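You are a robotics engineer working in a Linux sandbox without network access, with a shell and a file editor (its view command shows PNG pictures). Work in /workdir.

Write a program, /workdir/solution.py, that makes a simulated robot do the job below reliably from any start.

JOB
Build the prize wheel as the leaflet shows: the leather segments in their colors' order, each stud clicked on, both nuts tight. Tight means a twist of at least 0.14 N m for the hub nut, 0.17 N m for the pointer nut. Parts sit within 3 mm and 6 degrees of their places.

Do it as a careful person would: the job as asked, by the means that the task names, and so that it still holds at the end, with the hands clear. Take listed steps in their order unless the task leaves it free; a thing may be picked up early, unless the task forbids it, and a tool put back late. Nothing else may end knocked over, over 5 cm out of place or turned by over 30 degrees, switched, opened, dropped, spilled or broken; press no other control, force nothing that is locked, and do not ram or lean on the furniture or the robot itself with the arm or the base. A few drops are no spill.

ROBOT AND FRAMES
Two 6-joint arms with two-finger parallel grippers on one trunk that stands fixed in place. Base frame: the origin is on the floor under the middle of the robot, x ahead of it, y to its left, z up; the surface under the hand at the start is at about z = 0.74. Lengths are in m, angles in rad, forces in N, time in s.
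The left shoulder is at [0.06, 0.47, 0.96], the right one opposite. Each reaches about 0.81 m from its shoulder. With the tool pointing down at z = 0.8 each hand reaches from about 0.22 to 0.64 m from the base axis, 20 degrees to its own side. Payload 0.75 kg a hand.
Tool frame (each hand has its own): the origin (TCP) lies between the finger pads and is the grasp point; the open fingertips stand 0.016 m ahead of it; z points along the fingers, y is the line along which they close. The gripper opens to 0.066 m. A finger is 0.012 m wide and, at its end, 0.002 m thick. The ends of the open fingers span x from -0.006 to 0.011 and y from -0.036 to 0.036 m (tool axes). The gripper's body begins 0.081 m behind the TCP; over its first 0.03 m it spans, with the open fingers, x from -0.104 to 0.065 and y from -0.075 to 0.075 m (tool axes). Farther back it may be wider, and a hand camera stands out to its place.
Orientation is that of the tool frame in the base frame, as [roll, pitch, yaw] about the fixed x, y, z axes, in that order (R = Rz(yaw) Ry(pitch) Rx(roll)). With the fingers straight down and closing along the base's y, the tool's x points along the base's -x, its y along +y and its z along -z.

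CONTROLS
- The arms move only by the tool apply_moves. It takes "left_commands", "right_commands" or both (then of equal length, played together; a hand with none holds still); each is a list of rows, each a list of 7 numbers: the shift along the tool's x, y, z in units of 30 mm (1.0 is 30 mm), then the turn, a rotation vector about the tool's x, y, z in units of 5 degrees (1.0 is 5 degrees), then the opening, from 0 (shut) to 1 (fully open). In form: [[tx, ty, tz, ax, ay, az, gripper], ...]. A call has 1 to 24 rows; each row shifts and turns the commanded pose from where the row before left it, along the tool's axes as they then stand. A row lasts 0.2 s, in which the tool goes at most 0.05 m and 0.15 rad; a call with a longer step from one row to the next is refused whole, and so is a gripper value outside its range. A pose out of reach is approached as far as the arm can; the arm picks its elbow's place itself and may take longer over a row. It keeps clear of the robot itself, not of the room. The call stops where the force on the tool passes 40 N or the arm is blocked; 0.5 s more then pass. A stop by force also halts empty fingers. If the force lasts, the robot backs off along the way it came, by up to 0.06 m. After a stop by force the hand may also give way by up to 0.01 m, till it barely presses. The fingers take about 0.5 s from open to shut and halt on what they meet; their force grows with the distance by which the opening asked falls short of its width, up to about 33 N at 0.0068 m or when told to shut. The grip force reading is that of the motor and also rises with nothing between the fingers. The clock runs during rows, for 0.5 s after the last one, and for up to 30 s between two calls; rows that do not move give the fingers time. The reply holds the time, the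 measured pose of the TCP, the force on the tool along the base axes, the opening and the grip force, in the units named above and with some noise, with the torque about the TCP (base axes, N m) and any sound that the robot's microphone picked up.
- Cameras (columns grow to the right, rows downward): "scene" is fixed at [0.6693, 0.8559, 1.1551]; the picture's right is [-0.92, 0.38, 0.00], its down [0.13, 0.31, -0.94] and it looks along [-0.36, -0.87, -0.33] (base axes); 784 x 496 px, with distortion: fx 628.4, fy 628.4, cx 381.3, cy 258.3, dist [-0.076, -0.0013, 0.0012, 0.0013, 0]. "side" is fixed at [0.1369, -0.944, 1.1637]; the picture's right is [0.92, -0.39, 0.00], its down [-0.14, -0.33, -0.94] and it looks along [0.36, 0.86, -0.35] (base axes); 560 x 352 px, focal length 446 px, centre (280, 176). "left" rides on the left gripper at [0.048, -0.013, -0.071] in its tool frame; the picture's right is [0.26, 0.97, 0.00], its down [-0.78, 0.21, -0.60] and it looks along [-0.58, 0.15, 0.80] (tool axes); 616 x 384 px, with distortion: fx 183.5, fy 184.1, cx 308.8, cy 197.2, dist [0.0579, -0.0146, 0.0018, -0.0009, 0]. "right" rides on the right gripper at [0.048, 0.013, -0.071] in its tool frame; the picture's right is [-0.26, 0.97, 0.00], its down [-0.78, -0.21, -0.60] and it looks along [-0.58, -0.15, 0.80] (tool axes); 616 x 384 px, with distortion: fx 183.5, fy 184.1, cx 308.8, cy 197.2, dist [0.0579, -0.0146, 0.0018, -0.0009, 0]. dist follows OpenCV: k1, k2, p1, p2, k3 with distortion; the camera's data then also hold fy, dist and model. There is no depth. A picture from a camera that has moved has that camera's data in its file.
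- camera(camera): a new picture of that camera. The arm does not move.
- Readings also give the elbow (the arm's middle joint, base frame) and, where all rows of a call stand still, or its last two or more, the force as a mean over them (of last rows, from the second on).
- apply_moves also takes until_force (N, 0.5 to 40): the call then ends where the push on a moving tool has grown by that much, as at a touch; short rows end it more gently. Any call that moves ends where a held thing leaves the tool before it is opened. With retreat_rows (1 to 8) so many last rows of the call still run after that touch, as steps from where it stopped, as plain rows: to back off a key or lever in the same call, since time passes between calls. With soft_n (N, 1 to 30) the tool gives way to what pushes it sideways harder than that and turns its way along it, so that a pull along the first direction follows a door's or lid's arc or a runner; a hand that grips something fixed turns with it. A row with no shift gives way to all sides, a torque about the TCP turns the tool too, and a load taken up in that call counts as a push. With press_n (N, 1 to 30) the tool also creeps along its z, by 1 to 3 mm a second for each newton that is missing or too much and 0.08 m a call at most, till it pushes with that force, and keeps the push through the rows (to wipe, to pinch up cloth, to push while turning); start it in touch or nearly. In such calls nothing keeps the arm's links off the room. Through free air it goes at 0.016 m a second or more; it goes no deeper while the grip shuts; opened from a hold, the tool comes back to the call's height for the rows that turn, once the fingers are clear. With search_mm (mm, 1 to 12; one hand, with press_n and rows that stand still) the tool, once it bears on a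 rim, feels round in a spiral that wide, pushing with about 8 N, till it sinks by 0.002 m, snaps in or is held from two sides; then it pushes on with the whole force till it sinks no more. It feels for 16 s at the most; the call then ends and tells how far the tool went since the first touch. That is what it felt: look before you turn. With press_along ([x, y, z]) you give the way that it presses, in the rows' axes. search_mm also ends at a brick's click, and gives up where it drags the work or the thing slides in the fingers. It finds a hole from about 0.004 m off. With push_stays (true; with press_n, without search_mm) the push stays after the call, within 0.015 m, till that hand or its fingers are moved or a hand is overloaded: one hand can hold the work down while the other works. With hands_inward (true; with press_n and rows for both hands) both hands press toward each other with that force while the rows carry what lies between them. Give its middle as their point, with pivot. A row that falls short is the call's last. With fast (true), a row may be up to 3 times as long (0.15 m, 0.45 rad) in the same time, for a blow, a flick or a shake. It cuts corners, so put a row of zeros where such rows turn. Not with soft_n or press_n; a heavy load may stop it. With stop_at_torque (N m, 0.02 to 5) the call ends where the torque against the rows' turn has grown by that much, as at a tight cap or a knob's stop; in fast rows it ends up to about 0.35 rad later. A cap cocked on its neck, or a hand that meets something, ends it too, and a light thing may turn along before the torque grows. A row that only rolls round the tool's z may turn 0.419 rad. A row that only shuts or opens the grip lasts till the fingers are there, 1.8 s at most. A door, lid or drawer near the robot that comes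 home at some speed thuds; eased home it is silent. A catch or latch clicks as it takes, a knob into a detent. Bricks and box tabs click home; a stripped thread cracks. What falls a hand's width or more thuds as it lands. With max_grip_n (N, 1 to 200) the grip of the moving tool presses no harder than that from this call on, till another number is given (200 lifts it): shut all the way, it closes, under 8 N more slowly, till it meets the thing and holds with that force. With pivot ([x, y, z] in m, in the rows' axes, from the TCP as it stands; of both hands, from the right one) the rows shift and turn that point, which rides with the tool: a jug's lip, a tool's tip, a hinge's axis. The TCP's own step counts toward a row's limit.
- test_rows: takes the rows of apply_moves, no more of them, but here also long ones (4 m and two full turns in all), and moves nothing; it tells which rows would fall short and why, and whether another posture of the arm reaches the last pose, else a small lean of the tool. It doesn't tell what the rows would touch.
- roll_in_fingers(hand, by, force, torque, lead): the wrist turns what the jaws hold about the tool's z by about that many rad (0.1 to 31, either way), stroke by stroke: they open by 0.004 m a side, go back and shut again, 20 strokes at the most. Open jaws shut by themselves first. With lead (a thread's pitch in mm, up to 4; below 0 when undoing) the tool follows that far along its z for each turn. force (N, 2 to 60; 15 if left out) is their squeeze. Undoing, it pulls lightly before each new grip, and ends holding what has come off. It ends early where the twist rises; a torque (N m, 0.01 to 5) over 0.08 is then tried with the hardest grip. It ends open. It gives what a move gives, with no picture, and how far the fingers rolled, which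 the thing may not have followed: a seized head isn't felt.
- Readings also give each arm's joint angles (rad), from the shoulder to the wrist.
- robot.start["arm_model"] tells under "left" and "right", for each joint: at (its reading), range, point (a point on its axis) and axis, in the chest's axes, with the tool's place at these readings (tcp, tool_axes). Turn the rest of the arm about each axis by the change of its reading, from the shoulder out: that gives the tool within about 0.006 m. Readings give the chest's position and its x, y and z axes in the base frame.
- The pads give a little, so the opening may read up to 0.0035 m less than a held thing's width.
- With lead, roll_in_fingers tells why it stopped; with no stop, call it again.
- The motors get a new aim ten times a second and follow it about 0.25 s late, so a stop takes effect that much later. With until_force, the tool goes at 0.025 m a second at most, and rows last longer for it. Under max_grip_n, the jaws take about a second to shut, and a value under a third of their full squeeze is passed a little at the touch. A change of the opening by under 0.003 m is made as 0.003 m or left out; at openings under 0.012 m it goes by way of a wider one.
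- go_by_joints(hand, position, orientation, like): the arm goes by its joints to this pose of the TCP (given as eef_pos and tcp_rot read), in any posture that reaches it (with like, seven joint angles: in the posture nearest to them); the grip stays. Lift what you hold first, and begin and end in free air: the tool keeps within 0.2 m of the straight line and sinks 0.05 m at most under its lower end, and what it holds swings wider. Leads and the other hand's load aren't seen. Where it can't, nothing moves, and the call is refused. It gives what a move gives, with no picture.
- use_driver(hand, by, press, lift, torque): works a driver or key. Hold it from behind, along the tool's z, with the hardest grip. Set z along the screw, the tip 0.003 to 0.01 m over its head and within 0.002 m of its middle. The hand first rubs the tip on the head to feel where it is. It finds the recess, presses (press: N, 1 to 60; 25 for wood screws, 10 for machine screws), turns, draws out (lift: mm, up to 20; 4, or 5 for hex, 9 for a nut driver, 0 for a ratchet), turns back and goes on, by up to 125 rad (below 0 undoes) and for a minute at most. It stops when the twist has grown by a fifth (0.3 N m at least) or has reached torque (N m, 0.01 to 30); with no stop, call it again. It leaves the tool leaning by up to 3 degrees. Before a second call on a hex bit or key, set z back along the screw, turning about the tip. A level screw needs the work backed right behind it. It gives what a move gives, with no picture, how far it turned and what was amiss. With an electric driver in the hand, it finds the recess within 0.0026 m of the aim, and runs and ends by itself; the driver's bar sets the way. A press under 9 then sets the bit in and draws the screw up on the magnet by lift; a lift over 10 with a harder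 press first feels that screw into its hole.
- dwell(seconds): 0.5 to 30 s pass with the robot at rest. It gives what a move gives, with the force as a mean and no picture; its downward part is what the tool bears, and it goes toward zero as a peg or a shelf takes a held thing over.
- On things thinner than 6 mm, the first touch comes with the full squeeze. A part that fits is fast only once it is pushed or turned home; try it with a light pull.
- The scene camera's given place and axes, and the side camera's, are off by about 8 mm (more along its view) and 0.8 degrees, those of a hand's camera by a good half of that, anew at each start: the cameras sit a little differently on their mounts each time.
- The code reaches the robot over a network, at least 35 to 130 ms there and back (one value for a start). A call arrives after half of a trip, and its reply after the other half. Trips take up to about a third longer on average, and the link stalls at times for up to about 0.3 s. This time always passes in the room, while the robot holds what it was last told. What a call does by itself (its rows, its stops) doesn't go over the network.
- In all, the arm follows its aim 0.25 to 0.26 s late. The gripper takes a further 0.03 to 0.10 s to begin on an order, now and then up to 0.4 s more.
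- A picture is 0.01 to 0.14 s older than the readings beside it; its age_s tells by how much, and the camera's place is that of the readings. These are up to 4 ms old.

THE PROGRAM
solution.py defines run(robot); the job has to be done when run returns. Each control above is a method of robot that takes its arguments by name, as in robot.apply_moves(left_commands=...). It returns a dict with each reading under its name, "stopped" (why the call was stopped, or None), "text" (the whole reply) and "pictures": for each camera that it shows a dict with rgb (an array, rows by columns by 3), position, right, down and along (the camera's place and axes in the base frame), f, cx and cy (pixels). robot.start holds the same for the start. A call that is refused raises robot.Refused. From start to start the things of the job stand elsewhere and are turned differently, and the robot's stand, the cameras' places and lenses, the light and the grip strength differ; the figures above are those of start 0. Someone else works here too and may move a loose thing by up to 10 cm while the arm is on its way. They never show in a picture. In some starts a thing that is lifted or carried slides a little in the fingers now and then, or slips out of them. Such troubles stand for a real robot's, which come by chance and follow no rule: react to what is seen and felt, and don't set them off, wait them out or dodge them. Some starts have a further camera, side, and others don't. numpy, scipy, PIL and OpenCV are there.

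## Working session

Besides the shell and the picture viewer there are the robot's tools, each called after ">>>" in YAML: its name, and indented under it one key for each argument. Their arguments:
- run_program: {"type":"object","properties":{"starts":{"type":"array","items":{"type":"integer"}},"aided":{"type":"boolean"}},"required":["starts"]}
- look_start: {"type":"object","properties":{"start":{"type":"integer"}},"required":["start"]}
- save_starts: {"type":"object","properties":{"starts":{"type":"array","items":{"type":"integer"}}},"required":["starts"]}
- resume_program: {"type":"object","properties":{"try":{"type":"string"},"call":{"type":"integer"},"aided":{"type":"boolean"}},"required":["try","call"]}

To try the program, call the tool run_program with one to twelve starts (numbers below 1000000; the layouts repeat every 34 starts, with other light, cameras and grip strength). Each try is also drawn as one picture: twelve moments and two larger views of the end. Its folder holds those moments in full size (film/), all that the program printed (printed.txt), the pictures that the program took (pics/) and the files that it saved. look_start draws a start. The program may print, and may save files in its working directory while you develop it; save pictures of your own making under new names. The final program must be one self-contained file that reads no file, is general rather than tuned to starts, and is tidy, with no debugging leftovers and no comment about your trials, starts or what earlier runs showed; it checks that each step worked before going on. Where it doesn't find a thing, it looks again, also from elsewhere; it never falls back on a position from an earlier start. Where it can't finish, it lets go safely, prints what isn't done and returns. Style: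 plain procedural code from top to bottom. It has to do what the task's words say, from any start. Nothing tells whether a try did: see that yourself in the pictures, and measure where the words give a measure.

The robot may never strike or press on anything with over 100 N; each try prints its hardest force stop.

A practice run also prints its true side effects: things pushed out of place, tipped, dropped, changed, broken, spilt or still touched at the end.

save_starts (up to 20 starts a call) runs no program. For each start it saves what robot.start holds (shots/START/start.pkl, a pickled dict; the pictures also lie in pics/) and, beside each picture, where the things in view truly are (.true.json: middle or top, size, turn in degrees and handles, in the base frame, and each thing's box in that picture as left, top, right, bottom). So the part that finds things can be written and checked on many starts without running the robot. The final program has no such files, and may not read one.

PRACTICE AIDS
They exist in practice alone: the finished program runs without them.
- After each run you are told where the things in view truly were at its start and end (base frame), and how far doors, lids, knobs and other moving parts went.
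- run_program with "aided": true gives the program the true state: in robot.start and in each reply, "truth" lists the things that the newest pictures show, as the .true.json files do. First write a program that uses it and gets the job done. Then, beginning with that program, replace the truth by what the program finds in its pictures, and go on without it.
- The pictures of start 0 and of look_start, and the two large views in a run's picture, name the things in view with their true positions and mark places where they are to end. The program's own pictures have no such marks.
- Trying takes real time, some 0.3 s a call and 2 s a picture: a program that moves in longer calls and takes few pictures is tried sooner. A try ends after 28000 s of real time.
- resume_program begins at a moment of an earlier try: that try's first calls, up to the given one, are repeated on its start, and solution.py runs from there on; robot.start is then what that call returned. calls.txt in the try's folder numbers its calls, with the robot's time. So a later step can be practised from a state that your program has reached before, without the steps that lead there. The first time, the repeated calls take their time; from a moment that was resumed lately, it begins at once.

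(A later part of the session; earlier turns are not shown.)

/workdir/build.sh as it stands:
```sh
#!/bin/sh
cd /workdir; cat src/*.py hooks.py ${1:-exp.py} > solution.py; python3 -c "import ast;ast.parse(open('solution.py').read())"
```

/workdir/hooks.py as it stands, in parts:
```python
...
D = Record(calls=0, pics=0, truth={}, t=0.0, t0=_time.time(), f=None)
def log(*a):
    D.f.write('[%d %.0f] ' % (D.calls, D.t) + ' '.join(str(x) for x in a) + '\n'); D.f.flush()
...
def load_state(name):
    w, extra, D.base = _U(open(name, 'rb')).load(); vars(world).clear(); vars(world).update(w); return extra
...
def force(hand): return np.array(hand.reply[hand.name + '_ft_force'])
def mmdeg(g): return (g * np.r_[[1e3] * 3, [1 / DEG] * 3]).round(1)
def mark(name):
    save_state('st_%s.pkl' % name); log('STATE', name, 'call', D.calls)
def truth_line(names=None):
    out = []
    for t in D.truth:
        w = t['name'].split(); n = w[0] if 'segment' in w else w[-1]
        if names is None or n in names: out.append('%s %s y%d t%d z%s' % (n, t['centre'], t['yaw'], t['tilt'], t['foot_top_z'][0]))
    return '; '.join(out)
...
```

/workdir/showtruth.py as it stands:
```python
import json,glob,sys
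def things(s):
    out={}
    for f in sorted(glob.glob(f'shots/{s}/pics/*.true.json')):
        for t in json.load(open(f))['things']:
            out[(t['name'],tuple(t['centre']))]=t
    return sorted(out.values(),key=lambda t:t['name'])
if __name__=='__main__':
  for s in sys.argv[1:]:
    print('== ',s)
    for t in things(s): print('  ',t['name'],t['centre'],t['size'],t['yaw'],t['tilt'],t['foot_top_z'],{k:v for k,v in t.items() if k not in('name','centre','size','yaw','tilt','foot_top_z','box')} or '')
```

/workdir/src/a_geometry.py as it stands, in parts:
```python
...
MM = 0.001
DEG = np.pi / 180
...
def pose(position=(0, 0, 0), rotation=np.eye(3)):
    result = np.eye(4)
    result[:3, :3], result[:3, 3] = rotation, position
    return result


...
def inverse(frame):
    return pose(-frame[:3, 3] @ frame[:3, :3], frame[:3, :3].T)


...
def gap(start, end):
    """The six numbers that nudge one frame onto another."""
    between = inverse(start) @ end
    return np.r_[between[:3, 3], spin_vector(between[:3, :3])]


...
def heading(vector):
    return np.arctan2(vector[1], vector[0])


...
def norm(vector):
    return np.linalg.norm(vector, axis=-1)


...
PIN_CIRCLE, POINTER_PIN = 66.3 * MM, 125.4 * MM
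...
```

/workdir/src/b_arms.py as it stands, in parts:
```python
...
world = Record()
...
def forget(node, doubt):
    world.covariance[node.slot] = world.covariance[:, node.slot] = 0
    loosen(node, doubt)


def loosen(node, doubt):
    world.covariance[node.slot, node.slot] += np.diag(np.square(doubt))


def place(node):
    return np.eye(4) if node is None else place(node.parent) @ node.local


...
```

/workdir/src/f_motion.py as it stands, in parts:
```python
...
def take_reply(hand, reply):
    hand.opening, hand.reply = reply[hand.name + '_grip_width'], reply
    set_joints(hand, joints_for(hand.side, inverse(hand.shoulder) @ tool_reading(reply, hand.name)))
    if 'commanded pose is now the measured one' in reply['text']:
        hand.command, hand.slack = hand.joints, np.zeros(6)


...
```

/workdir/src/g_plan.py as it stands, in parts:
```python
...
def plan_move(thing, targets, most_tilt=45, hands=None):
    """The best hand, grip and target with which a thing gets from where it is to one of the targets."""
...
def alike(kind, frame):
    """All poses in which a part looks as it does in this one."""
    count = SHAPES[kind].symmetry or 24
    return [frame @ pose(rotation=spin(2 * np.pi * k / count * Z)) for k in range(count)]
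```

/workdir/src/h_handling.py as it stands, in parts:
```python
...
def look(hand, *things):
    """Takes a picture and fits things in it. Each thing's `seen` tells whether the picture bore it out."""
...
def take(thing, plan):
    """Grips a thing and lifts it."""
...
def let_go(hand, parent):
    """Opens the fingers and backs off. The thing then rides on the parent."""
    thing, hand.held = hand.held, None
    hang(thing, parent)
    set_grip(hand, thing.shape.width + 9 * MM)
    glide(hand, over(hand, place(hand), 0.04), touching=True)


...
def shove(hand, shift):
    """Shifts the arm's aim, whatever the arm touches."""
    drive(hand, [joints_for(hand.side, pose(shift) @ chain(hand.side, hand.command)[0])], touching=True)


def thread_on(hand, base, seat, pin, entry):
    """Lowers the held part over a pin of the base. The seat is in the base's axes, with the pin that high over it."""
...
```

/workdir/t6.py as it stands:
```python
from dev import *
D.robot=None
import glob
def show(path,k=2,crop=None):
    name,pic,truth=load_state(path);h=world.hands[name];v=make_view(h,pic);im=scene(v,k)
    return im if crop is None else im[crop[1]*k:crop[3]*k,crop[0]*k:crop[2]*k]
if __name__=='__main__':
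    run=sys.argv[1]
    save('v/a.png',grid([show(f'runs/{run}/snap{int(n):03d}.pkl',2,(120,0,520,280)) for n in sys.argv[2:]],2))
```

View /workdir/runs/013_start0/film.png

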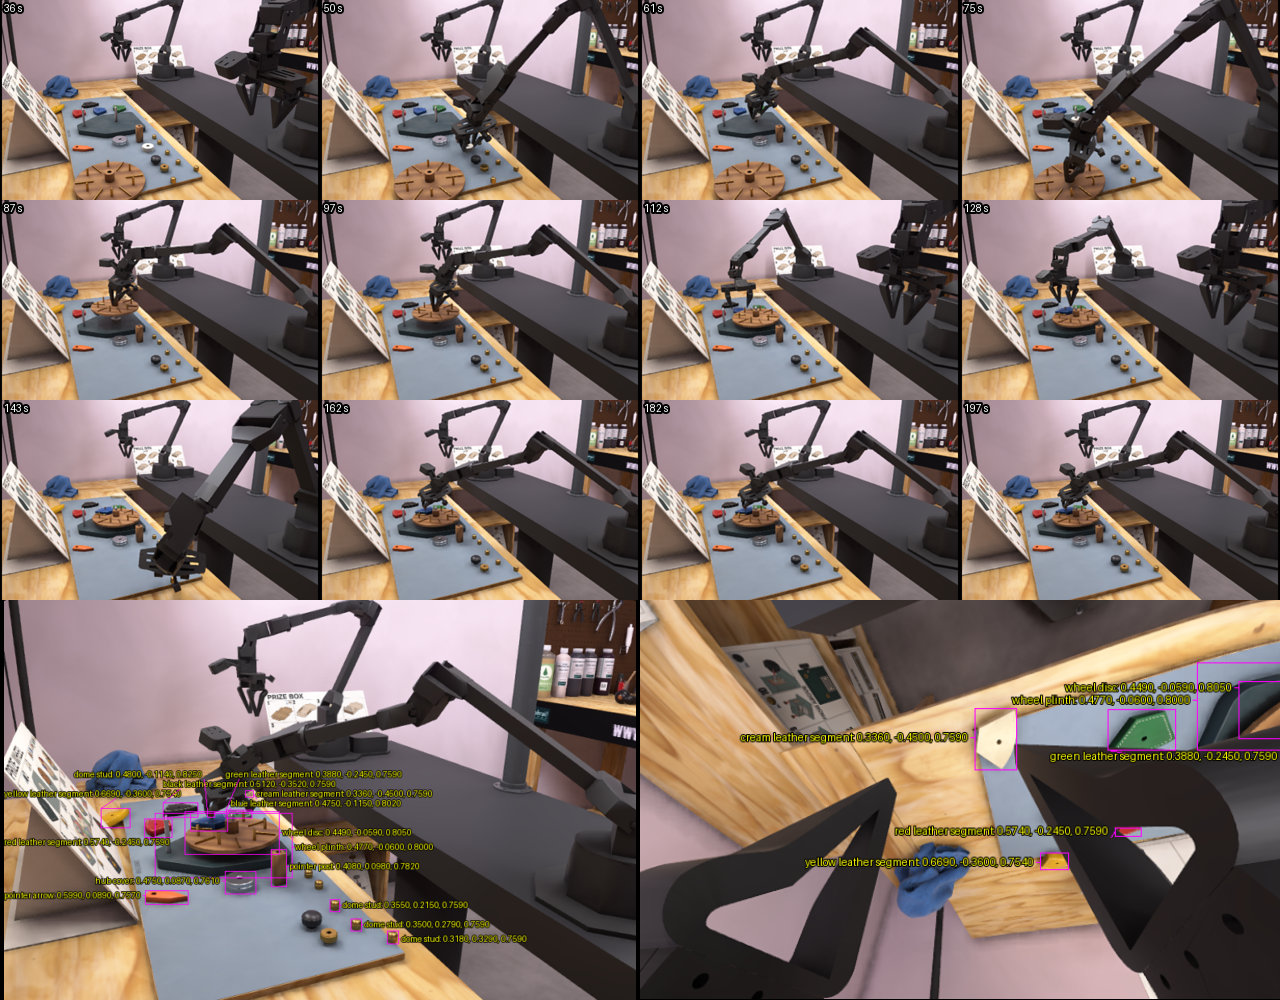

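```bash
cd /workdir && cat > t7.py <<'E'
import numpy as np
from showtruth import things
L=np.array([0.06,0.47]);R=np.array([0.06,-0.47])
for s in range(34):
    T=things(s);p=[t for t in T if t['name']=='wheel plinth'][0]
    a=np.radians(p['yaw']+90);u=np.array([np.cos(a),np.sin(a)]);c=np.array(p['centre'][:2])-0.0275*u;q=c+0.1254*u
    d=np.linalg.norm
    segs=sorted([(d(np.array(t['centre'][:2])-R),t) for t in T if 'segment' in t['name']],key=lambda x:-x[0])
    def f(x):
        dd,t=x;o=np.array(t['centre'][:2])-R;rel=(t['yaw']-np.degrees(np.arctan2(o[1],o[0]))+90)%180-90
        return '%s %.2f/%d%s'%(t['name'][:3],dd,rel,'t' if t['tilt'] else '')
    lf=sorted([(d(np.array(t['centre'][:2])-L),t['name'].split()[-1]) for t in T if 'segment' not in t['name'] and 'plinth' not in t['name']])[::-1]
    print('%2d sp %.2f %5.2f R %.2f L %.2f | pin R %.2f L %.2f |'%(s,*c,d(c-R),d(c-L),d(q-R),d(q-L)),', '.join(f(x) for x in segs if x[0]>0.56),'|',' '.join('%s %.2f'%(n,x) for x,n in lf if x>0.575))
E
python3 t7.py
```

```text
 0 sp 0.45 -0.06 R 0.57 L 0.66 | pin R 0.66 L 0.74 | yel 0.62/-56t, red 0.56/-23 | arrow 0.66
 1 sp 0.40 -0.06 R 0.53 L 0.63 | pin R 0.62 L 0.71 |  | stud 0.59
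 2 sp 0.45  0.04 R 0.64 L 0.58 | pin R 0.72 L 0.67 | yel 0.67/85, red 0.61/-27 | arrow 0.58
 3 sp 0.45  0.04 R 0.64 L 0.58 | pin R 0.73 L 0.67 | yel 0.62/-8t, red 0.61/-32 | arrow 0.60
 4 sp 0.45 -0.06 R 0.57 L 0.66 | pin R 0.66 L 0.74 | red 0.58/-10 | arrow 0.59
 5 sp 0.45  0.04 R 0.64 L 0.58 | pin R 0.73 L 0.67 | red 0.61/-32, cre 0.57/47 | 
 6 sp 0.40 -0.01 R 0.57 L 0.59 | pin R 0.65 L 0.67 |  | 
 7 sp 0.40 -0.06 R 0.53 L 0.63 | pin R 0.62 L 0.71 |  | arrow 0.59
 8 sp 0.45 -0.06 R 0.57 L 0.66 | pin R 0.66 L 0.74 | red 0.56/-23 | arrow 0.64 disc 0.60 cover 0.58 stud 0.58
 9 sp 0.40 -0.16 R 0.46 L 0.72 | pin R 0.56 L 0.78 |  | arrow 0.66
10 sp 0.45 -0.06 R 0.57 L 0.66 | pin R 0.66 L 0.74 | red 0.56/-23 | arrow 0.64
11 sp 0.52 -0.07 R 0.62 L 0.71 | pin R 0.53 L 0.64 | yel 0.60/70t, red 0.56/-23 | arrow 0.63
12 sp 0.45  0.04 R 0.64 L 0.58 | pin R 0.73 L 0.67 | red 0.61/-32 | 
13 sp 0.45 -0.11 R 0.53 L 0.70 | pin R 0.63 L 0.78 |  | arrow 0.63 stud 0.62 cover 0.60 disc 0.58
14 sp 0.45 -0.11 R 0.53 L 0.70 | pin R 0.63 L 0.78 | yel 0.61/0t | arrow 0.67 disc 0.60 cover 0.60
15 sp 0.45 -0.06 R 0.57 L 0.66 | pin R 0.66 L 0.74 | red 0.58/-10, yel 0.57/-71 | arrow 0.65 post 0.61
16 sp 0.40 -0.06 R 0.53 L 0.63 | pin R 0.62 L 0.71 |  | arrow 0.60 stud 0.59
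17 sp 0.45  0.04 R 0.64 L 0.58 | pin R 0.73 L 0.67 | red 0.61/-16 | arrow 0.60
18 sp 0.36 -0.17 R 0.42 L 0.71 | pin R 0.51 L 0.78 |  | arrow 0.74 disc 0.61 cover 0.60
19 sp 0.45 -0.06 R 0.57 L 0.66 | pin R 0.66 L 0.74 | red 0.58/36 | arrow 0.64 cover 0.58
20 sp 0.45 -0.21 R 0.47 L 0.78 | pin R 0.58 L 0.85 | yel 0.58/-43 | arrow 0.73 cover 0.67 post 0.62
21 sp 0.45  0.04 R 0.64 L 0.58 | pin R 0.73 L 0.67 | red 0.62/88, bla 0.61/14 | arrow 0.58
22 sp 0.45  0.04 R 0.64 L 0.58 | pin R 0.73 L 0.67 | yel 0.61/-83, red 0.61/-32 | arrow 0.60
23 sp 0.40 -0.01 R 0.57 L 0.59 | pin R 0.65 L 0.67 |  | arrow 0.58
24 sp 0.50 -0.11 R 0.57 L 0.73 | pin R 0.67 L 0.81 | yel 0.66/70t, red 0.59/-17 | arrow 0.69 cover 0.63 disc 0.59 post 0.58
25 sp 0.45  0.04 R 0.64 L 0.58 | pin R 0.73 L 0.67 | yel 0.66/40, red 0.59/-10 | post 0.64 arrow 0.58
26 sp 0.45 -0.16 R 0.50 L 0.74 | pin R 0.60 L 0.81 | yel 0.59/42t | arrow 0.70 cover 0.63 post 0.60
27 sp 0.45 -0.06 R 0.57 L 0.66 | pin R 0.66 L 0.74 | yel 0.57/-72, red 0.56/-23 | arrow 0.64
28 sp 0.40 -0.01 R 0.57 L 0.59 | pin R 0.65 L 0.67 | bla 0.59/-43 | arrow 0.58
29 sp 0.50 -0.17 R 0.53 L 0.78 | pin R 0.64 L 0.85 | red 0.58/-89 | arrow 0.74 cover 0.67 post 0.65 disc 0.62
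30 sp 0.45 -0.06 R 0.57 L 0.66 | pin R 0.66 L 0.74 | yel 0.56/81, red 0.56/-23 | arrow 0.64 disc 0.59
31 sp 0.47 -0.01 R 0.62 L 0.63 | pin R 0.71 L 0.72 | red 0.58/-28 | stud 0.61 arrow 0.61
32 sp 0.45  0.04 R 0.64 L 0.58 | pin R 0.73 L 0.67 | red 0.61/-32 | arrow 0.58
33 sp 0.45 -0.06 R 0.57 L 0.66 | pin R 0.66 L 0.74 | red 0.60/-21, yel 0.56/-88 | arrow 0.62
```

```bash
cd /workdir && cat > exp.py <<'E'
def do(name, base, seats, pin, entry, push=0):
    thing = world.things[name]
    plan = plan_move(thing, [place(base) @ s for s in seats]); hand = plan.hand
    log('PLAN', name, hand.name, plan.tilt, plan.cost)
    take(thing, plan)
    log('held', hand.opening, thing.seen, thing.score, mmdeg(gap(inverse(plan.grip), thing.local)))
    mark(name + '_held')
    loosen(world.things['disc'], [0, 0, 0, 0, 0, 0.05])
    h = thread_on(hand, base, inverse(place(base)) @ plan.target if not thing.shape.symmetry else min(seats, key=lambda s: norm(gap(place(base) @ s, plan.target))), pin, entry)
    mark(name + '_in')
    for k in range(push):
        shove(hand, -5 * MM * Z); log('push', (place(thing) - place(base) @ seats[0])[2, 3] * 1e3, force(hand))
    if push: look(hand, thing, base); log(thing.seen, base.seen, (place(thing) - place(base) @ seats[0])[2, 3] * 1e3, truth_line(['stud', 'disc', 'blue']))
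    let_go(hand, base); loosen(thing, np.r_[[0.5 * MM] * 3, 0.01, 0.01, 0.05]); look(hand, thing, base)
    log('left', thing.seen, thing.score, truth_line([name.split()[0], base.name])); mark(name)
def experiment(robot):
    load_state('/workdir/runs/013_start0/st_blue.pkl')
    for h in world.hands.values(): take_reply(h, robot.start)
    T = world.things; plinth, disc, blue = T['plinth'], T['disc'], T['blue']; hand = world.hands['right']
    loosen(disc, [0, 0, 0, 0, 0, 0.1]); blue.local = min([s @ pose([PIN_CIRCLE, 0, 7.5 * MM]) for s in alike('disc', np.eye(4))], key=lambda s: norm(gap(s, blue.local))); forget(blue, np.r_[[0.3 * MM] * 3, 0.003, 0.003, 0.01])
    for k in range(3):
        look(hand, blue, disc); log('coast', blue.seen, disc.seen, heading(place(blue)[:, 0]) / DEG, truth_line(['disc'])); robot.dwell(seconds=1); loosen(disc, [0, 0, 0, 0, 0, 0.05])
    do('stud 1', T['disc'], [blue.local @ s for s in alike('stud', pose(14 * MM * Z))], 8.5 * MM, 8.5 * MM, 5)
    do('cover', plinth, alike('cover', pose(70 * MM * Z)), 15.2 * MM, 9.2 * MM)
E
./build.sh
```

```text
(no output)
```

>>> resume_program:
  try: "013_start0"
  call: 105
  aided: true

```text
start 0: the program ran to its end; ended at 147 s after 10 calls; force stops 0; side effects: none; picture: runs/014_start0/film.png
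truly, at the start (base frame, m): wheel plinth middle [0.478, -0.06, 0.8], turned -90.0 degrees; nylon bush middle [0.402, 0.165, 0.76], turned -90.0 degrees; wheel disc middle [0.559, 0.294, 0.769], turned 171.0 degrees; red leather segment middle [0.574, -0.245, 0.759], turned 0.0 degrees; cream leather segment middle [0.336, -0.45, 0.759], turned 70.0 degrees; blue leather segment middle [0.481, -0.245, 0.759], turned 0.0 degrees; yellow leather segment middle [0.668, -0.36, 0.754], turned 134.0 degrees; black leather segment middle [0.512, -0.352, 0.759], turned 98.0 degrees; green leather segment middle [0.388, -0.245, 0.759], turned 0.0 degrees; hub cover middle [0.475, 0.087, 0.761], turned -57.0 degrees; pointer post middle [0.408, 0.098, 0.782], turned -90.0 degrees; pointer arrow middle [0.599, 0.089, 0.757], turned -118.0 degrees; dome stud middle [0.403, 0.353, 0.759], turned -83.0 degrees; dome stud middle [0.35, 0.279, 0.759], turned -90.0 degrees; dome stud middle [0.318, 0.329, 0.759], turned 81.0 degrees; dome stud middle [0.355, 0.215, 0.759], turned 77.0 degrees
truly, at the end (base frame, m): wheel plinth middle [0.477, -0.06, 0.8], turned -90.0 degrees; nylon bush middle [0.45, -0.06, 0.78], turned -73.0 degrees; wheel disc middle [0.554, 0.313, 0.769], turned 174.0 degrees; red leather segment middle [0.574, -0.245, 0.759], turned 0.0 degrees; cream leather segment middle [0.336, -0.45, 0.759], turned 70.0 degrees; blue leather segment middle [0.48, -0.115, 0.779], turned -60.0 degrees; yellow leather segment middle [0.668, -0.36, 0.754], turned 134.0 degrees; black leather segment middle [0.512, -0.352, 0.759], turned 98.0 degrees; green leather segment middle [0.388, -0.245, 0.759], turned 0.0 degrees; hub cover middle [0.475, 0.087, 0.761],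 turned -57.0 degrees; pointer post middle [0.408, 0.098, 0.782], turned -90.0 degrees; pointer arrow middle [0.599, 0.089, 0.757], turned -118.0 degrees; dome stud middle [0.403, 0.353, 0.759], turned -83.0 degrees; dome stud middle [0.35, 0.279, 0.759], turned -90.0 degrees; dome stud middle [0.318, 0.329, 0.759], turned 81.0 degrees; dome stud middle [0.355, 0.215, 0.759], turned 77.0 degrees
ke('stud', pose(14 * MM * Z))], 8.5 * MM, 8.5 * MM, 5)
    ~~^^^^^^^^^^^^^^^^^^^^^^^^^^^^^^^^^^^^^^^^^^^^^^^^^^^^^^^^^^^^^^^^^^^^^^^^^^^^^^^^^^^^^^^^^^^^^^^^^^^^^^^^
  File "solution.py", line 1252, in do
    take(thing, plan)
    ~~~~^^^^^^^^^^^^^
  File "solution.py", line 1099, in take
    raise Trouble(f'the {thing.name} is not where it was')
<run_path>.Trouble: the stud 1 is not where it was

calls 10 pics 4 real 99
```

View /workdir/runs/014_start0/film.png

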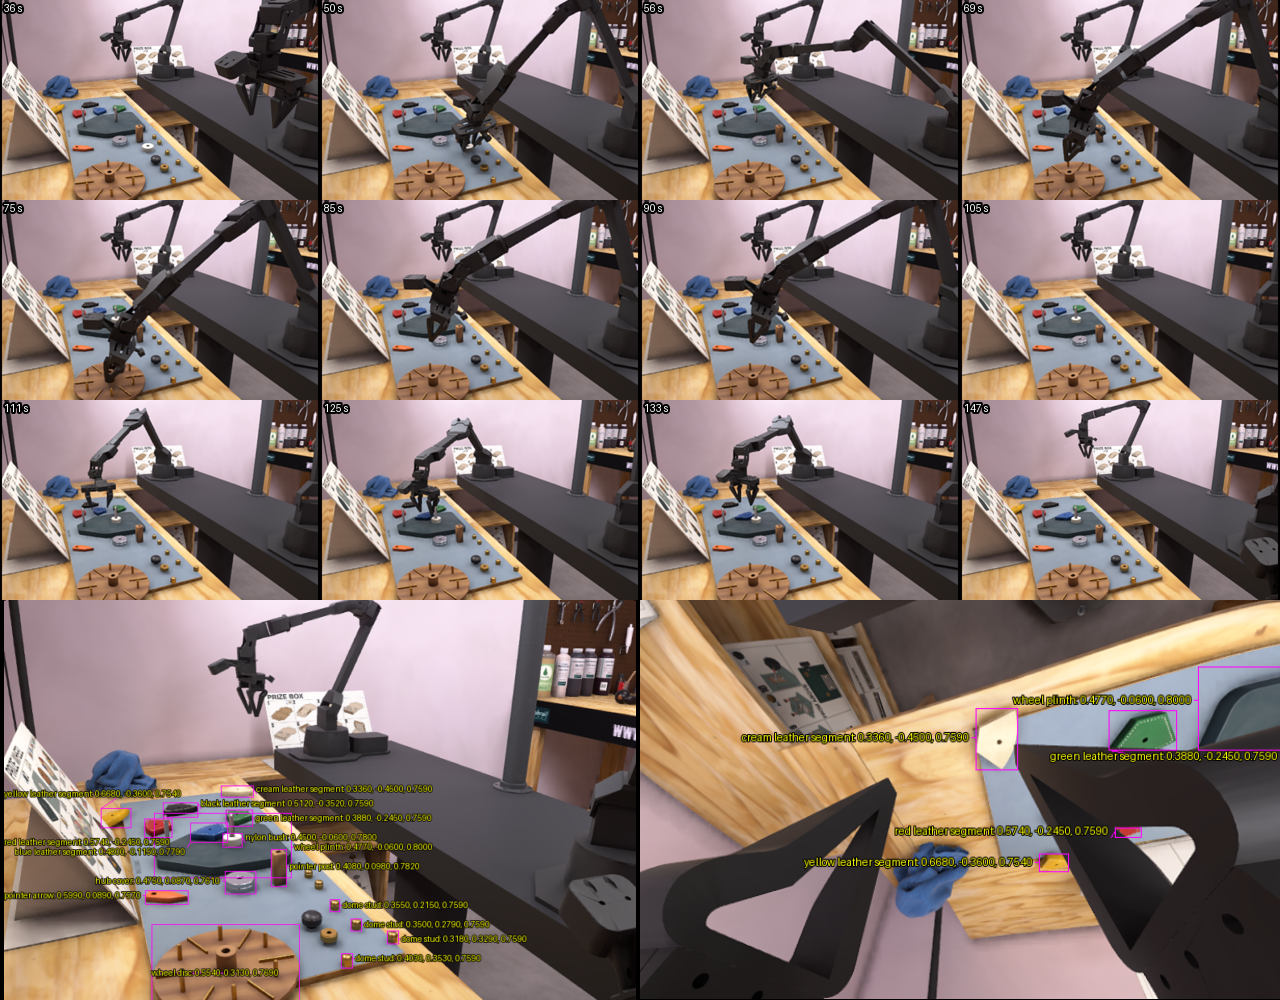

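```bash
cd /workdir && grep -v '^  ' runs/014_start0/log.txt | cut -c1-250; paste <(sed -n '24,66p' runs/013_start0/calls.txt) <(sed -n '24,66p' runs/014_start0/calls.txt) | sed -n '1,5p;28,45p'; ls runs/014_start0 runs/014_start0/film
```

```text
[1 0] coast False False -59.87222539257057 disc [0.554, 0.313, 0.769] y174 t0 z0.752
[3 129] coast False False -59.87222539257057 disc [0.554, 0.313, 0.769] y174 t0 z0.752
[5 131] coast False False -59.87222539257057 disc [0.554, 0.313, 0.769] y174 t0 z0.752
[6 133] PLAN stud 1 left 45 5.579786193135577
[10 147] Traceback (most recent call last):
<run_path>.Trouble: the stud 1 is not where it was

[10 147] END 4 pics 99 s real
24 33.8 s camera	24 33.8 s camera
25 36.2 s apply_moves	25 36.2 s apply_moves
26 36.3 s camera	26 36.3 s camera
27 44.7 s apply_moves	27 44.7 s apply_moves
28 44.8 s camera	28 44.8 s camera
51 64.3 s camera	51 64.3 s camera
52 69.4 s apply_moves	52 69.4 s apply_moves
53 69.5 s camera	53 69.5 s camera
54 70.6 s apply_moves	54 70.6 s apply_moves
55 70.7 s camera	55 70.7 s camera
56 71.6 s apply_moves	56 71.6 s apply_moves
57 72.4 s apply_moves	57 72.4 s apply_moves
58 73.3 s apply_moves	58 73.3 s apply_moves
59 74.1 s apply_moves	59 74.1 s apply_moves
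60 74.9 s apply_moves	60 74.9 s apply_moves
61 75.7 s apply_moves	61 75.7 s apply_moves
62 76.7 s apply_moves	62 76.7 s apply_moves
63 77.7 s apply_moves	63 77.7 s apply_moves
64 77.8 s camera	64 77.8 s camera
65 81.9 s apply_moves	65 80.0 s apply_moves
66 82.0 s camera	66 80.0 s camera
runs/014_start0:
calls.txt
drives.pkl
film
film.png
log.txt
pics
printed.txt
snap001.pkl
snap002.pkl
snap003.pkl
snap004.pkl
solution.py
st_end.pkl

runs/014_start0/film:
00_36s.png
01_50s.png
02_56s.png
03_69s.png
04_75s.png
05_85s.png
06_90s.png
07_105s.png
08_111s.png
09_125s.png
10_133s.png
11_147s.png
```

```bash
cd /workdir && cp exp.py exp_stud.py && cat > exp1.py <<'E'
def experiment(robot):
    D.truth = robot.start.get('truth', [])
    log(robot.start['text']); robot.camera(camera='left'); log(truth_line(['disc']))
E
./build.sh exp1.py
```

```text
(no output)
```

>>> resume_program:
  try: "013_start0"
  call: 65
  aided: true

```text
start 0: the program ran to its end; ended at 82 s after 1 calls; force stops 0; side effects: pw disc is still touched; pw disc does not stay where it was left; picture: runs/015_start0/film.png
truly, at the start (base frame, m): wheel plinth middle [0.478, -0.06, 0.8], turned -90.0 degrees; nylon bush middle [0.402, 0.165, 0.76], turned -90.0 degrees; wheel disc middle [0.559, 0.294, 0.769], turned 171.0 degrees; red leather segment middle [0.574, -0.245, 0.759], turned 0.0 degrees; cream leather segment middle [0.336, -0.45, 0.759], turned 70.0 degrees; blue leather segment middle [0.481, -0.245, 0.759], turned 0.0 degrees; yellow leather segment middle [0.668, -0.36, 0.754], turned 134.0 degrees; black leather segment middle [0.512, -0.352, 0.759], turned 98.0 degrees; green leather segment middle [0.388, -0.245, 0.759], turned 0.0 degrees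; hub cover middle [0.475, 0.087, 0.761], turned -57.0 degrees; pointer post middle [0.408, 0.098, 0.782], turned -90.0 degrees; pointer arrow middle [0.599, 0.089, 0.757], turned -118.0 degrees; dome stud middle [0.403, 0.353, 0.759], turned -83.0 degrees; dome stud middle [0.35, 0.279, 0.759], turned -90.0 degrees; dome stud middle [0.318, 0.329, 0.759], turned 81.0 degrees; dome stud middle [0.355, 0.215, 0.759], turned 77.0 degrees
truly, at the end (base frame, m): wheel plinth middle [0.477, -0.06, 0.8], turned -90.0 degrees; nylon bush middle [0.45, -0.06, 0.78], turned -73.0 degrees; wheel disc middle [0.457, -0.055, 0.883], turned 152.0 degrees; red leather segment middle [0.574, -0.245, 0.759], turned 0.0 degrees; cream leather segment middle [0.336, -0.45, 0.759], turned 70.0 degrees; blue leather segment middle [0.481, -0.245, 0.759], turned 0.0 degrees; yellow leather segment middle [0.668, -0.36, 0.754], turned 134.0 degrees; black leather segment middle [0.512, -0.352, 0.759], turned 98.0 degrees; green leather segment middle [0.388, -0.245, 0.759], turned 0.0 degrees; hub cover middle [0.475, 0.087, 0.761], turned -57.0 degrees; pointer post middle [0.408, 0.098, 0.782], turned -90.0 degrees; pointer arrow middle [0.599, 0.089, 0.757], turned -118.0 degrees; dome stud middle [0.403, 0.353, 0.759], turned -83.0 degrees; dome stud middle [0.35, 0.279, 0.759], turned -90.0 degrees; dome stud middle [0.318, 0.329, 0.759], turned 81.0 degrees; dome stud middle [0.355, 0.215, 0.759], turned 77.0 degrees
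calls 1 pics 0 real 47
```

```bash
cd /workdir && grep -v '^right' runs/015_start0/log.txt | cut -c1-250; tail -3 runs/015_start0/calls.txt
```

```text
[0 0] time: 81.9
left_eef_pos: [0.4495, -0.0664, 0.9056]
left_tcp_rot: [3.107, 0.504, 2.398]
left_ft_force: [1.7, -2.2, 2.2]
left_wrist_torque: [0.06, 0.09, -0.04]
left_grip_width: 0.0248
left_grasp_force: 33.0
left_joint angles: [0.988, 0.894, 0.0, 0.747, -0.176, 1.025, 0.309]
left_elbow: [0.2091, 0.244, 1.101]
left joints allow a turn about the tool's z of: [3.316, -2.618]
chest position: [-0.0001, 0.0001, 0.96]
chest axes: [[1.0, 0.0, 0.0], [0.0, 1.0, 0.0], [0.0, 0.0, 1.0]]
[1 0] disc [0.457, -0.055, 0.883] y152 t2 z0.862
[1 0] END 0 pics 47 s real
64 77.8 s camera
65 81.9 s apply_moves
66 82.0 s camera
```

```bash
cd /workdir && cp exp_stud.py exp.py && ./build.sh
```

```text
(no output)
```

>>> resume_program:
  try: "013_start0"
  call: 104
  aided: true

```text
start 0: the program ran to its end; ended at 226 s after 75 calls; force stops 0; side effects: none; picture: runs/016_start0/film.png
truly, at the start (base frame, m): wheel plinth middle [0.478, -0.06, 0.8], turned -90.0 degrees; nylon bush middle [0.402, 0.165, 0.76], turned -90.0 degrees; wheel disc middle [0.559, 0.294, 0.769], turned 171.0 degrees; red leather segment middle [0.574, -0.245, 0.759], turned 0.0 degrees; cream leather segment middle [0.336, -0.45, 0.759], turned 70.0 degrees; blue leather segment middle [0.481, -0.245, 0.759], turned 0.0 degrees; yellow leather segment middle [0.668, -0.36, 0.754], turned 134.0 degrees; black leather segment middle [0.512, -0.352, 0.759], turned 98.0 degrees; green leather segment middle [0.388, -0.245, 0.759], turned 0.0 degrees; hub cover middle [0.475, 0.087, 0.761], turned -57.0 degrees; pointer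 post middle [0.408, 0.098, 0.782], turned -90.0 degrees; pointer arrow middle [0.599, 0.089, 0.757], turned -118.0 degrees; dome stud middle [0.403, 0.353, 0.759], turned -83.0 degrees; dome stud middle [0.35, 0.279, 0.759], turned -90.0 degrees; dome stud middle [0.318, 0.329, 0.759], turned 81.0 degrees; dome stud middle [0.355, 0.215, 0.759], turned 77.0 degrees
truly, at the end (base frame, m): wheel plinth middle [0.476, -0.059, 0.8], turned -90.0 degrees; nylon bush middle [0.449, -0.058, 0.78], turned -71.0 degrees; wheel disc middle [0.449, -0.058, 0.805], turned 149.0 degrees; red leather segment middle [0.574, -0.245, 0.759], turned 0.0 degrees; cream leather segment middle [0.336, -0.45, 0.759], turned 70.0 degrees; blue leather segment middle [0.478, -0.113, 0.803], turned -61.0 degrees; yellow leather segment middle [0.669, -0.361, 0.754], turned 134.0 degrees; black leather segment middle [0.512, -0.352, 0.759], turned 98.0 degrees; green leather segment middle [0.388, -0.245, 0.759], turned 0.0 degrees; hub cover middle [0.455, -0.066, 0.828], turned -95.0 degrees; pointer post middle [0.408, 0.098, 0.782], turned -90.0 degrees; pointer arrow middle [0.599, 0.089, 0.757], turned -118.0 degrees; dome stud middle [0.481, -0.116, 0.819], turned -9.0 degrees; dome stud middle [0.35, 0.279, 0.759], turned -90.0 degrees; dome stud middle [0.318, 0.329, 0.759], turned 81.0 degrees; dome stud middle [0.355, 0.215, 0.759], turned 77.0 degrees
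calls 75 pics 18 real 243
```

```bash
cd /workdir && grep -v '^  [F ~^]' runs/016_start0/log.txt | cut -c1-350
```

```text
[1 0] coast True False -64.91326686463037 disc [0.449, -0.059, 0.805] y147 t0 z0.788
[3 130] coast True False -64.06700256038475 disc [0.449, -0.059, 0.805] y147 t0 z0.788
[5 132] coast True True -63.61631794044291 disc [0.449, -0.059, 0.805] y147 t0 z0.788
[6 134] PLAN stud 1 left 45 5.579141711946312
[18 152] held 0.0139 True 0.7640353696150641 [-0.9 -1.6  0.1  1.3 -0.7 -1. ]
[18 152] STATE stud 1_held call 18
[21 159] above True 0.9501495089965079 True 0.5961626745655023 [ 3.2 -1.4 43.5 -0.6 -1.8  0.5]
[23 160] above True 0.9421475294111112 True 0.598039986299642 [ 2.3  2.5 23.6 -0.2  0.1  1.1]
[24 161] down [ 1.6 -1.8 25.5 -0.8 -0.5 -0.1]
[25 162] down [ 0.9 -0.2 12.6 -0.3 -0.1  0.1]
[26 163] touch [ 0.6 -0.7  6.9 -0.1 -0.5 -0.2] [-0.7  3.3  7.5]
[27 164] shove [ 0.6 -1.   6.9 -0.2 -0.6 -0.1] [ 2.3 -3.4  6.5]
[28 168] wiggle [-1.2 -1.5  7.1 -0.1 -0.3 -0.2] [ 2.8 -3.4  6.5]
[29 169] shove [-1.3 -1.6  7.  -0.1 -0.4 -0.2] [ 2.9 -5.6  6. ]
[30 173] wiggle [-2.7 -1.5  6.9 -0.1 -0.2 -0.3] [ 0.1 -0.3  6.6]
[31 174] shove [-2.7 -1.4  6.8 -0.1 -0.1 -0.6] [-5.4  8.   8.5]
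[32 178] wiggle [-1.9 -0.3  6.7 -0.1 -0.1 -0.4] [-5.6  7.8  7.7]
[33 179] shove [-2.  -0.3  6.7 -0.1  0.1 -0.5] [-9.3 15.   9. ]
[34 183] wiggle [-0.2  0.6  6.8 -0.1 -0.2 -0.4] [-8.5 11.9  8.4]
[35 184] shove [-0.1  0.6  6.8 -0.1 -0.1 -0.3] [-9.2 15.5  8.8]
[36 188] wiggle [-4.  -1.6 -0.   0.1  0.1 -0.7] [-4.4  6.5  3.2]
[37 189] lower [-3.9 -1.8 -0.5  0.1  0.2 -1.1] [-9.1 12.1  5.9]
[38 189] home None 0.9421475294111112 False 0.2367667855653531 [-3.5 -1.8 -0.7  0.1  0.1 -1. ] disc [0.448, -0.056, 0.805] y143 t2 z0.785
[38 189] STATE stud 1_in call 38
[39 190] push -0.8302021657347058 [-9.1 13.1 11.1]
[40 191] push -1.3302509685728658 [-8.4 13.1 11.8]
[41 192] push -1.7300311249883737 [-9.2 14.4 16.8]
[42 193] push -2.231355545776026 [-11.1  19.1  18.4]
[43 194] push -2.5233677886489225 [-11.8  18.7  18.9]
[44 194] None False -2.7168051172840046 disc [0.449, -0.059, 0.805] y148 t2 z0.785; blue [0.478, -0.113, 0.801] y-62 t2 z0.794; stud [0.481, -0.118, 0.817] y-8 t3 z0.809; stud [0.35, 0.279, 0.759] y-90 t0 z0.752; stud [0.318, 0.329, 0.759] y81 t0 z0.752; stud [0.355, 0.215, 0.759] y77 t0 z0.752
[45 196]    REPLY apply_moves {} ["left hand out of reach, approached as far as the arm can: row 1 (row 1: the arm can't take that pose from this posture; short by 0.0 m and 0.052 rad)"]
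[47 197] left True 0.7776541401880298 disc [0.449, -0.059, 0.805] y149 t0 z0.788; stud [0.481, -0.116, 0.819] y-9 t0 z0.811; stud [0.35, 0.279, 0.759] y-90 t0 z0.752; stud [0.318, 0.329, 0.759] y81 t0 z0.752; stud [0.355, 0.215, 0.759] y77 t0 z0.752
[47 197] STATE stud 1 call 47
[47 197] PLAN cover left 25 1.5413197473268534
[60 211] held 0.0513 True 0.6946513045883226 [-0.5  0.5 -0.3 -0.7 -0.5  0.2]
[60 211] STATE cover_held call 60
[62 214] above True 0.6801987937084275 True 0.8171083264475512 [-20.7   7.3  48.7  -0.4   1.   -3.1]
[64 215] above True 0.6982575929444413 True 0.8062630459024952 [ 0.6  3.8 31.5 -0.  -0.2  0.6]
[65 216] down [ 0.6  0.  25.4  0.2 -0.1  0.1]
[66 216] down [-1.4 -3.2 18.  -0.3  0.3 -0.4]
[67 218] touch [ 1.7 -4.1  4.8 -0.3 -0.2 -0.1] [ 1.7 -3.5  2.9]
[68 219] lower [ 2.9 -5.3  4.3 -1.  -0.8 -0.1] [  7.3 -10.6   8.6]
[69 220] lower [ 3.  -5.6  4.4 -1.9 -1.5 -0.2] [  8.  -10.8  10.9]
[70 221] lower [ 3.  -5.9  4.1 -3.  -2.2 -0.1] [  9.1 -14.1  12.6]
[71 222] lower [ 2.  -3.3  0.2 -3.3 -2.6  0.1] [  8.7 -13.2  12.7]
[72 222] home False 0.31631287990473805 None 0.8062630459024952 [ 2.1 -3.  -0.  -3.3 -2.6  0.1] plinth [0.476, -0.059, 0.8] y-90 t0 z0.752; cover [0.452, -0.063, 0.834] y-87 t25 z0.811
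[72 222] STATE cover_in call 72
[73 224]    REPLY apply_moves {} ["left hand out of reach, approached as far as the arm can: row 1 (row 1: the arm can't take that pose from this posture; short by 0.0 m and 0.07 rad)"]
[75 226] left False 0.29085758237283743 plinth [0.476, -0.059, 0.8] y-90 t0 z0.752; cover [0.455, -0.066, 0.828] y-95 t48 z0.795
[75 226] STATE cover call 75
[75 226] END 18 pics 243 s real
```

```bash
cd /workdir && python3 t6.py 016_start0 3 8 10 15 16 18
```

```text
(no output)
```

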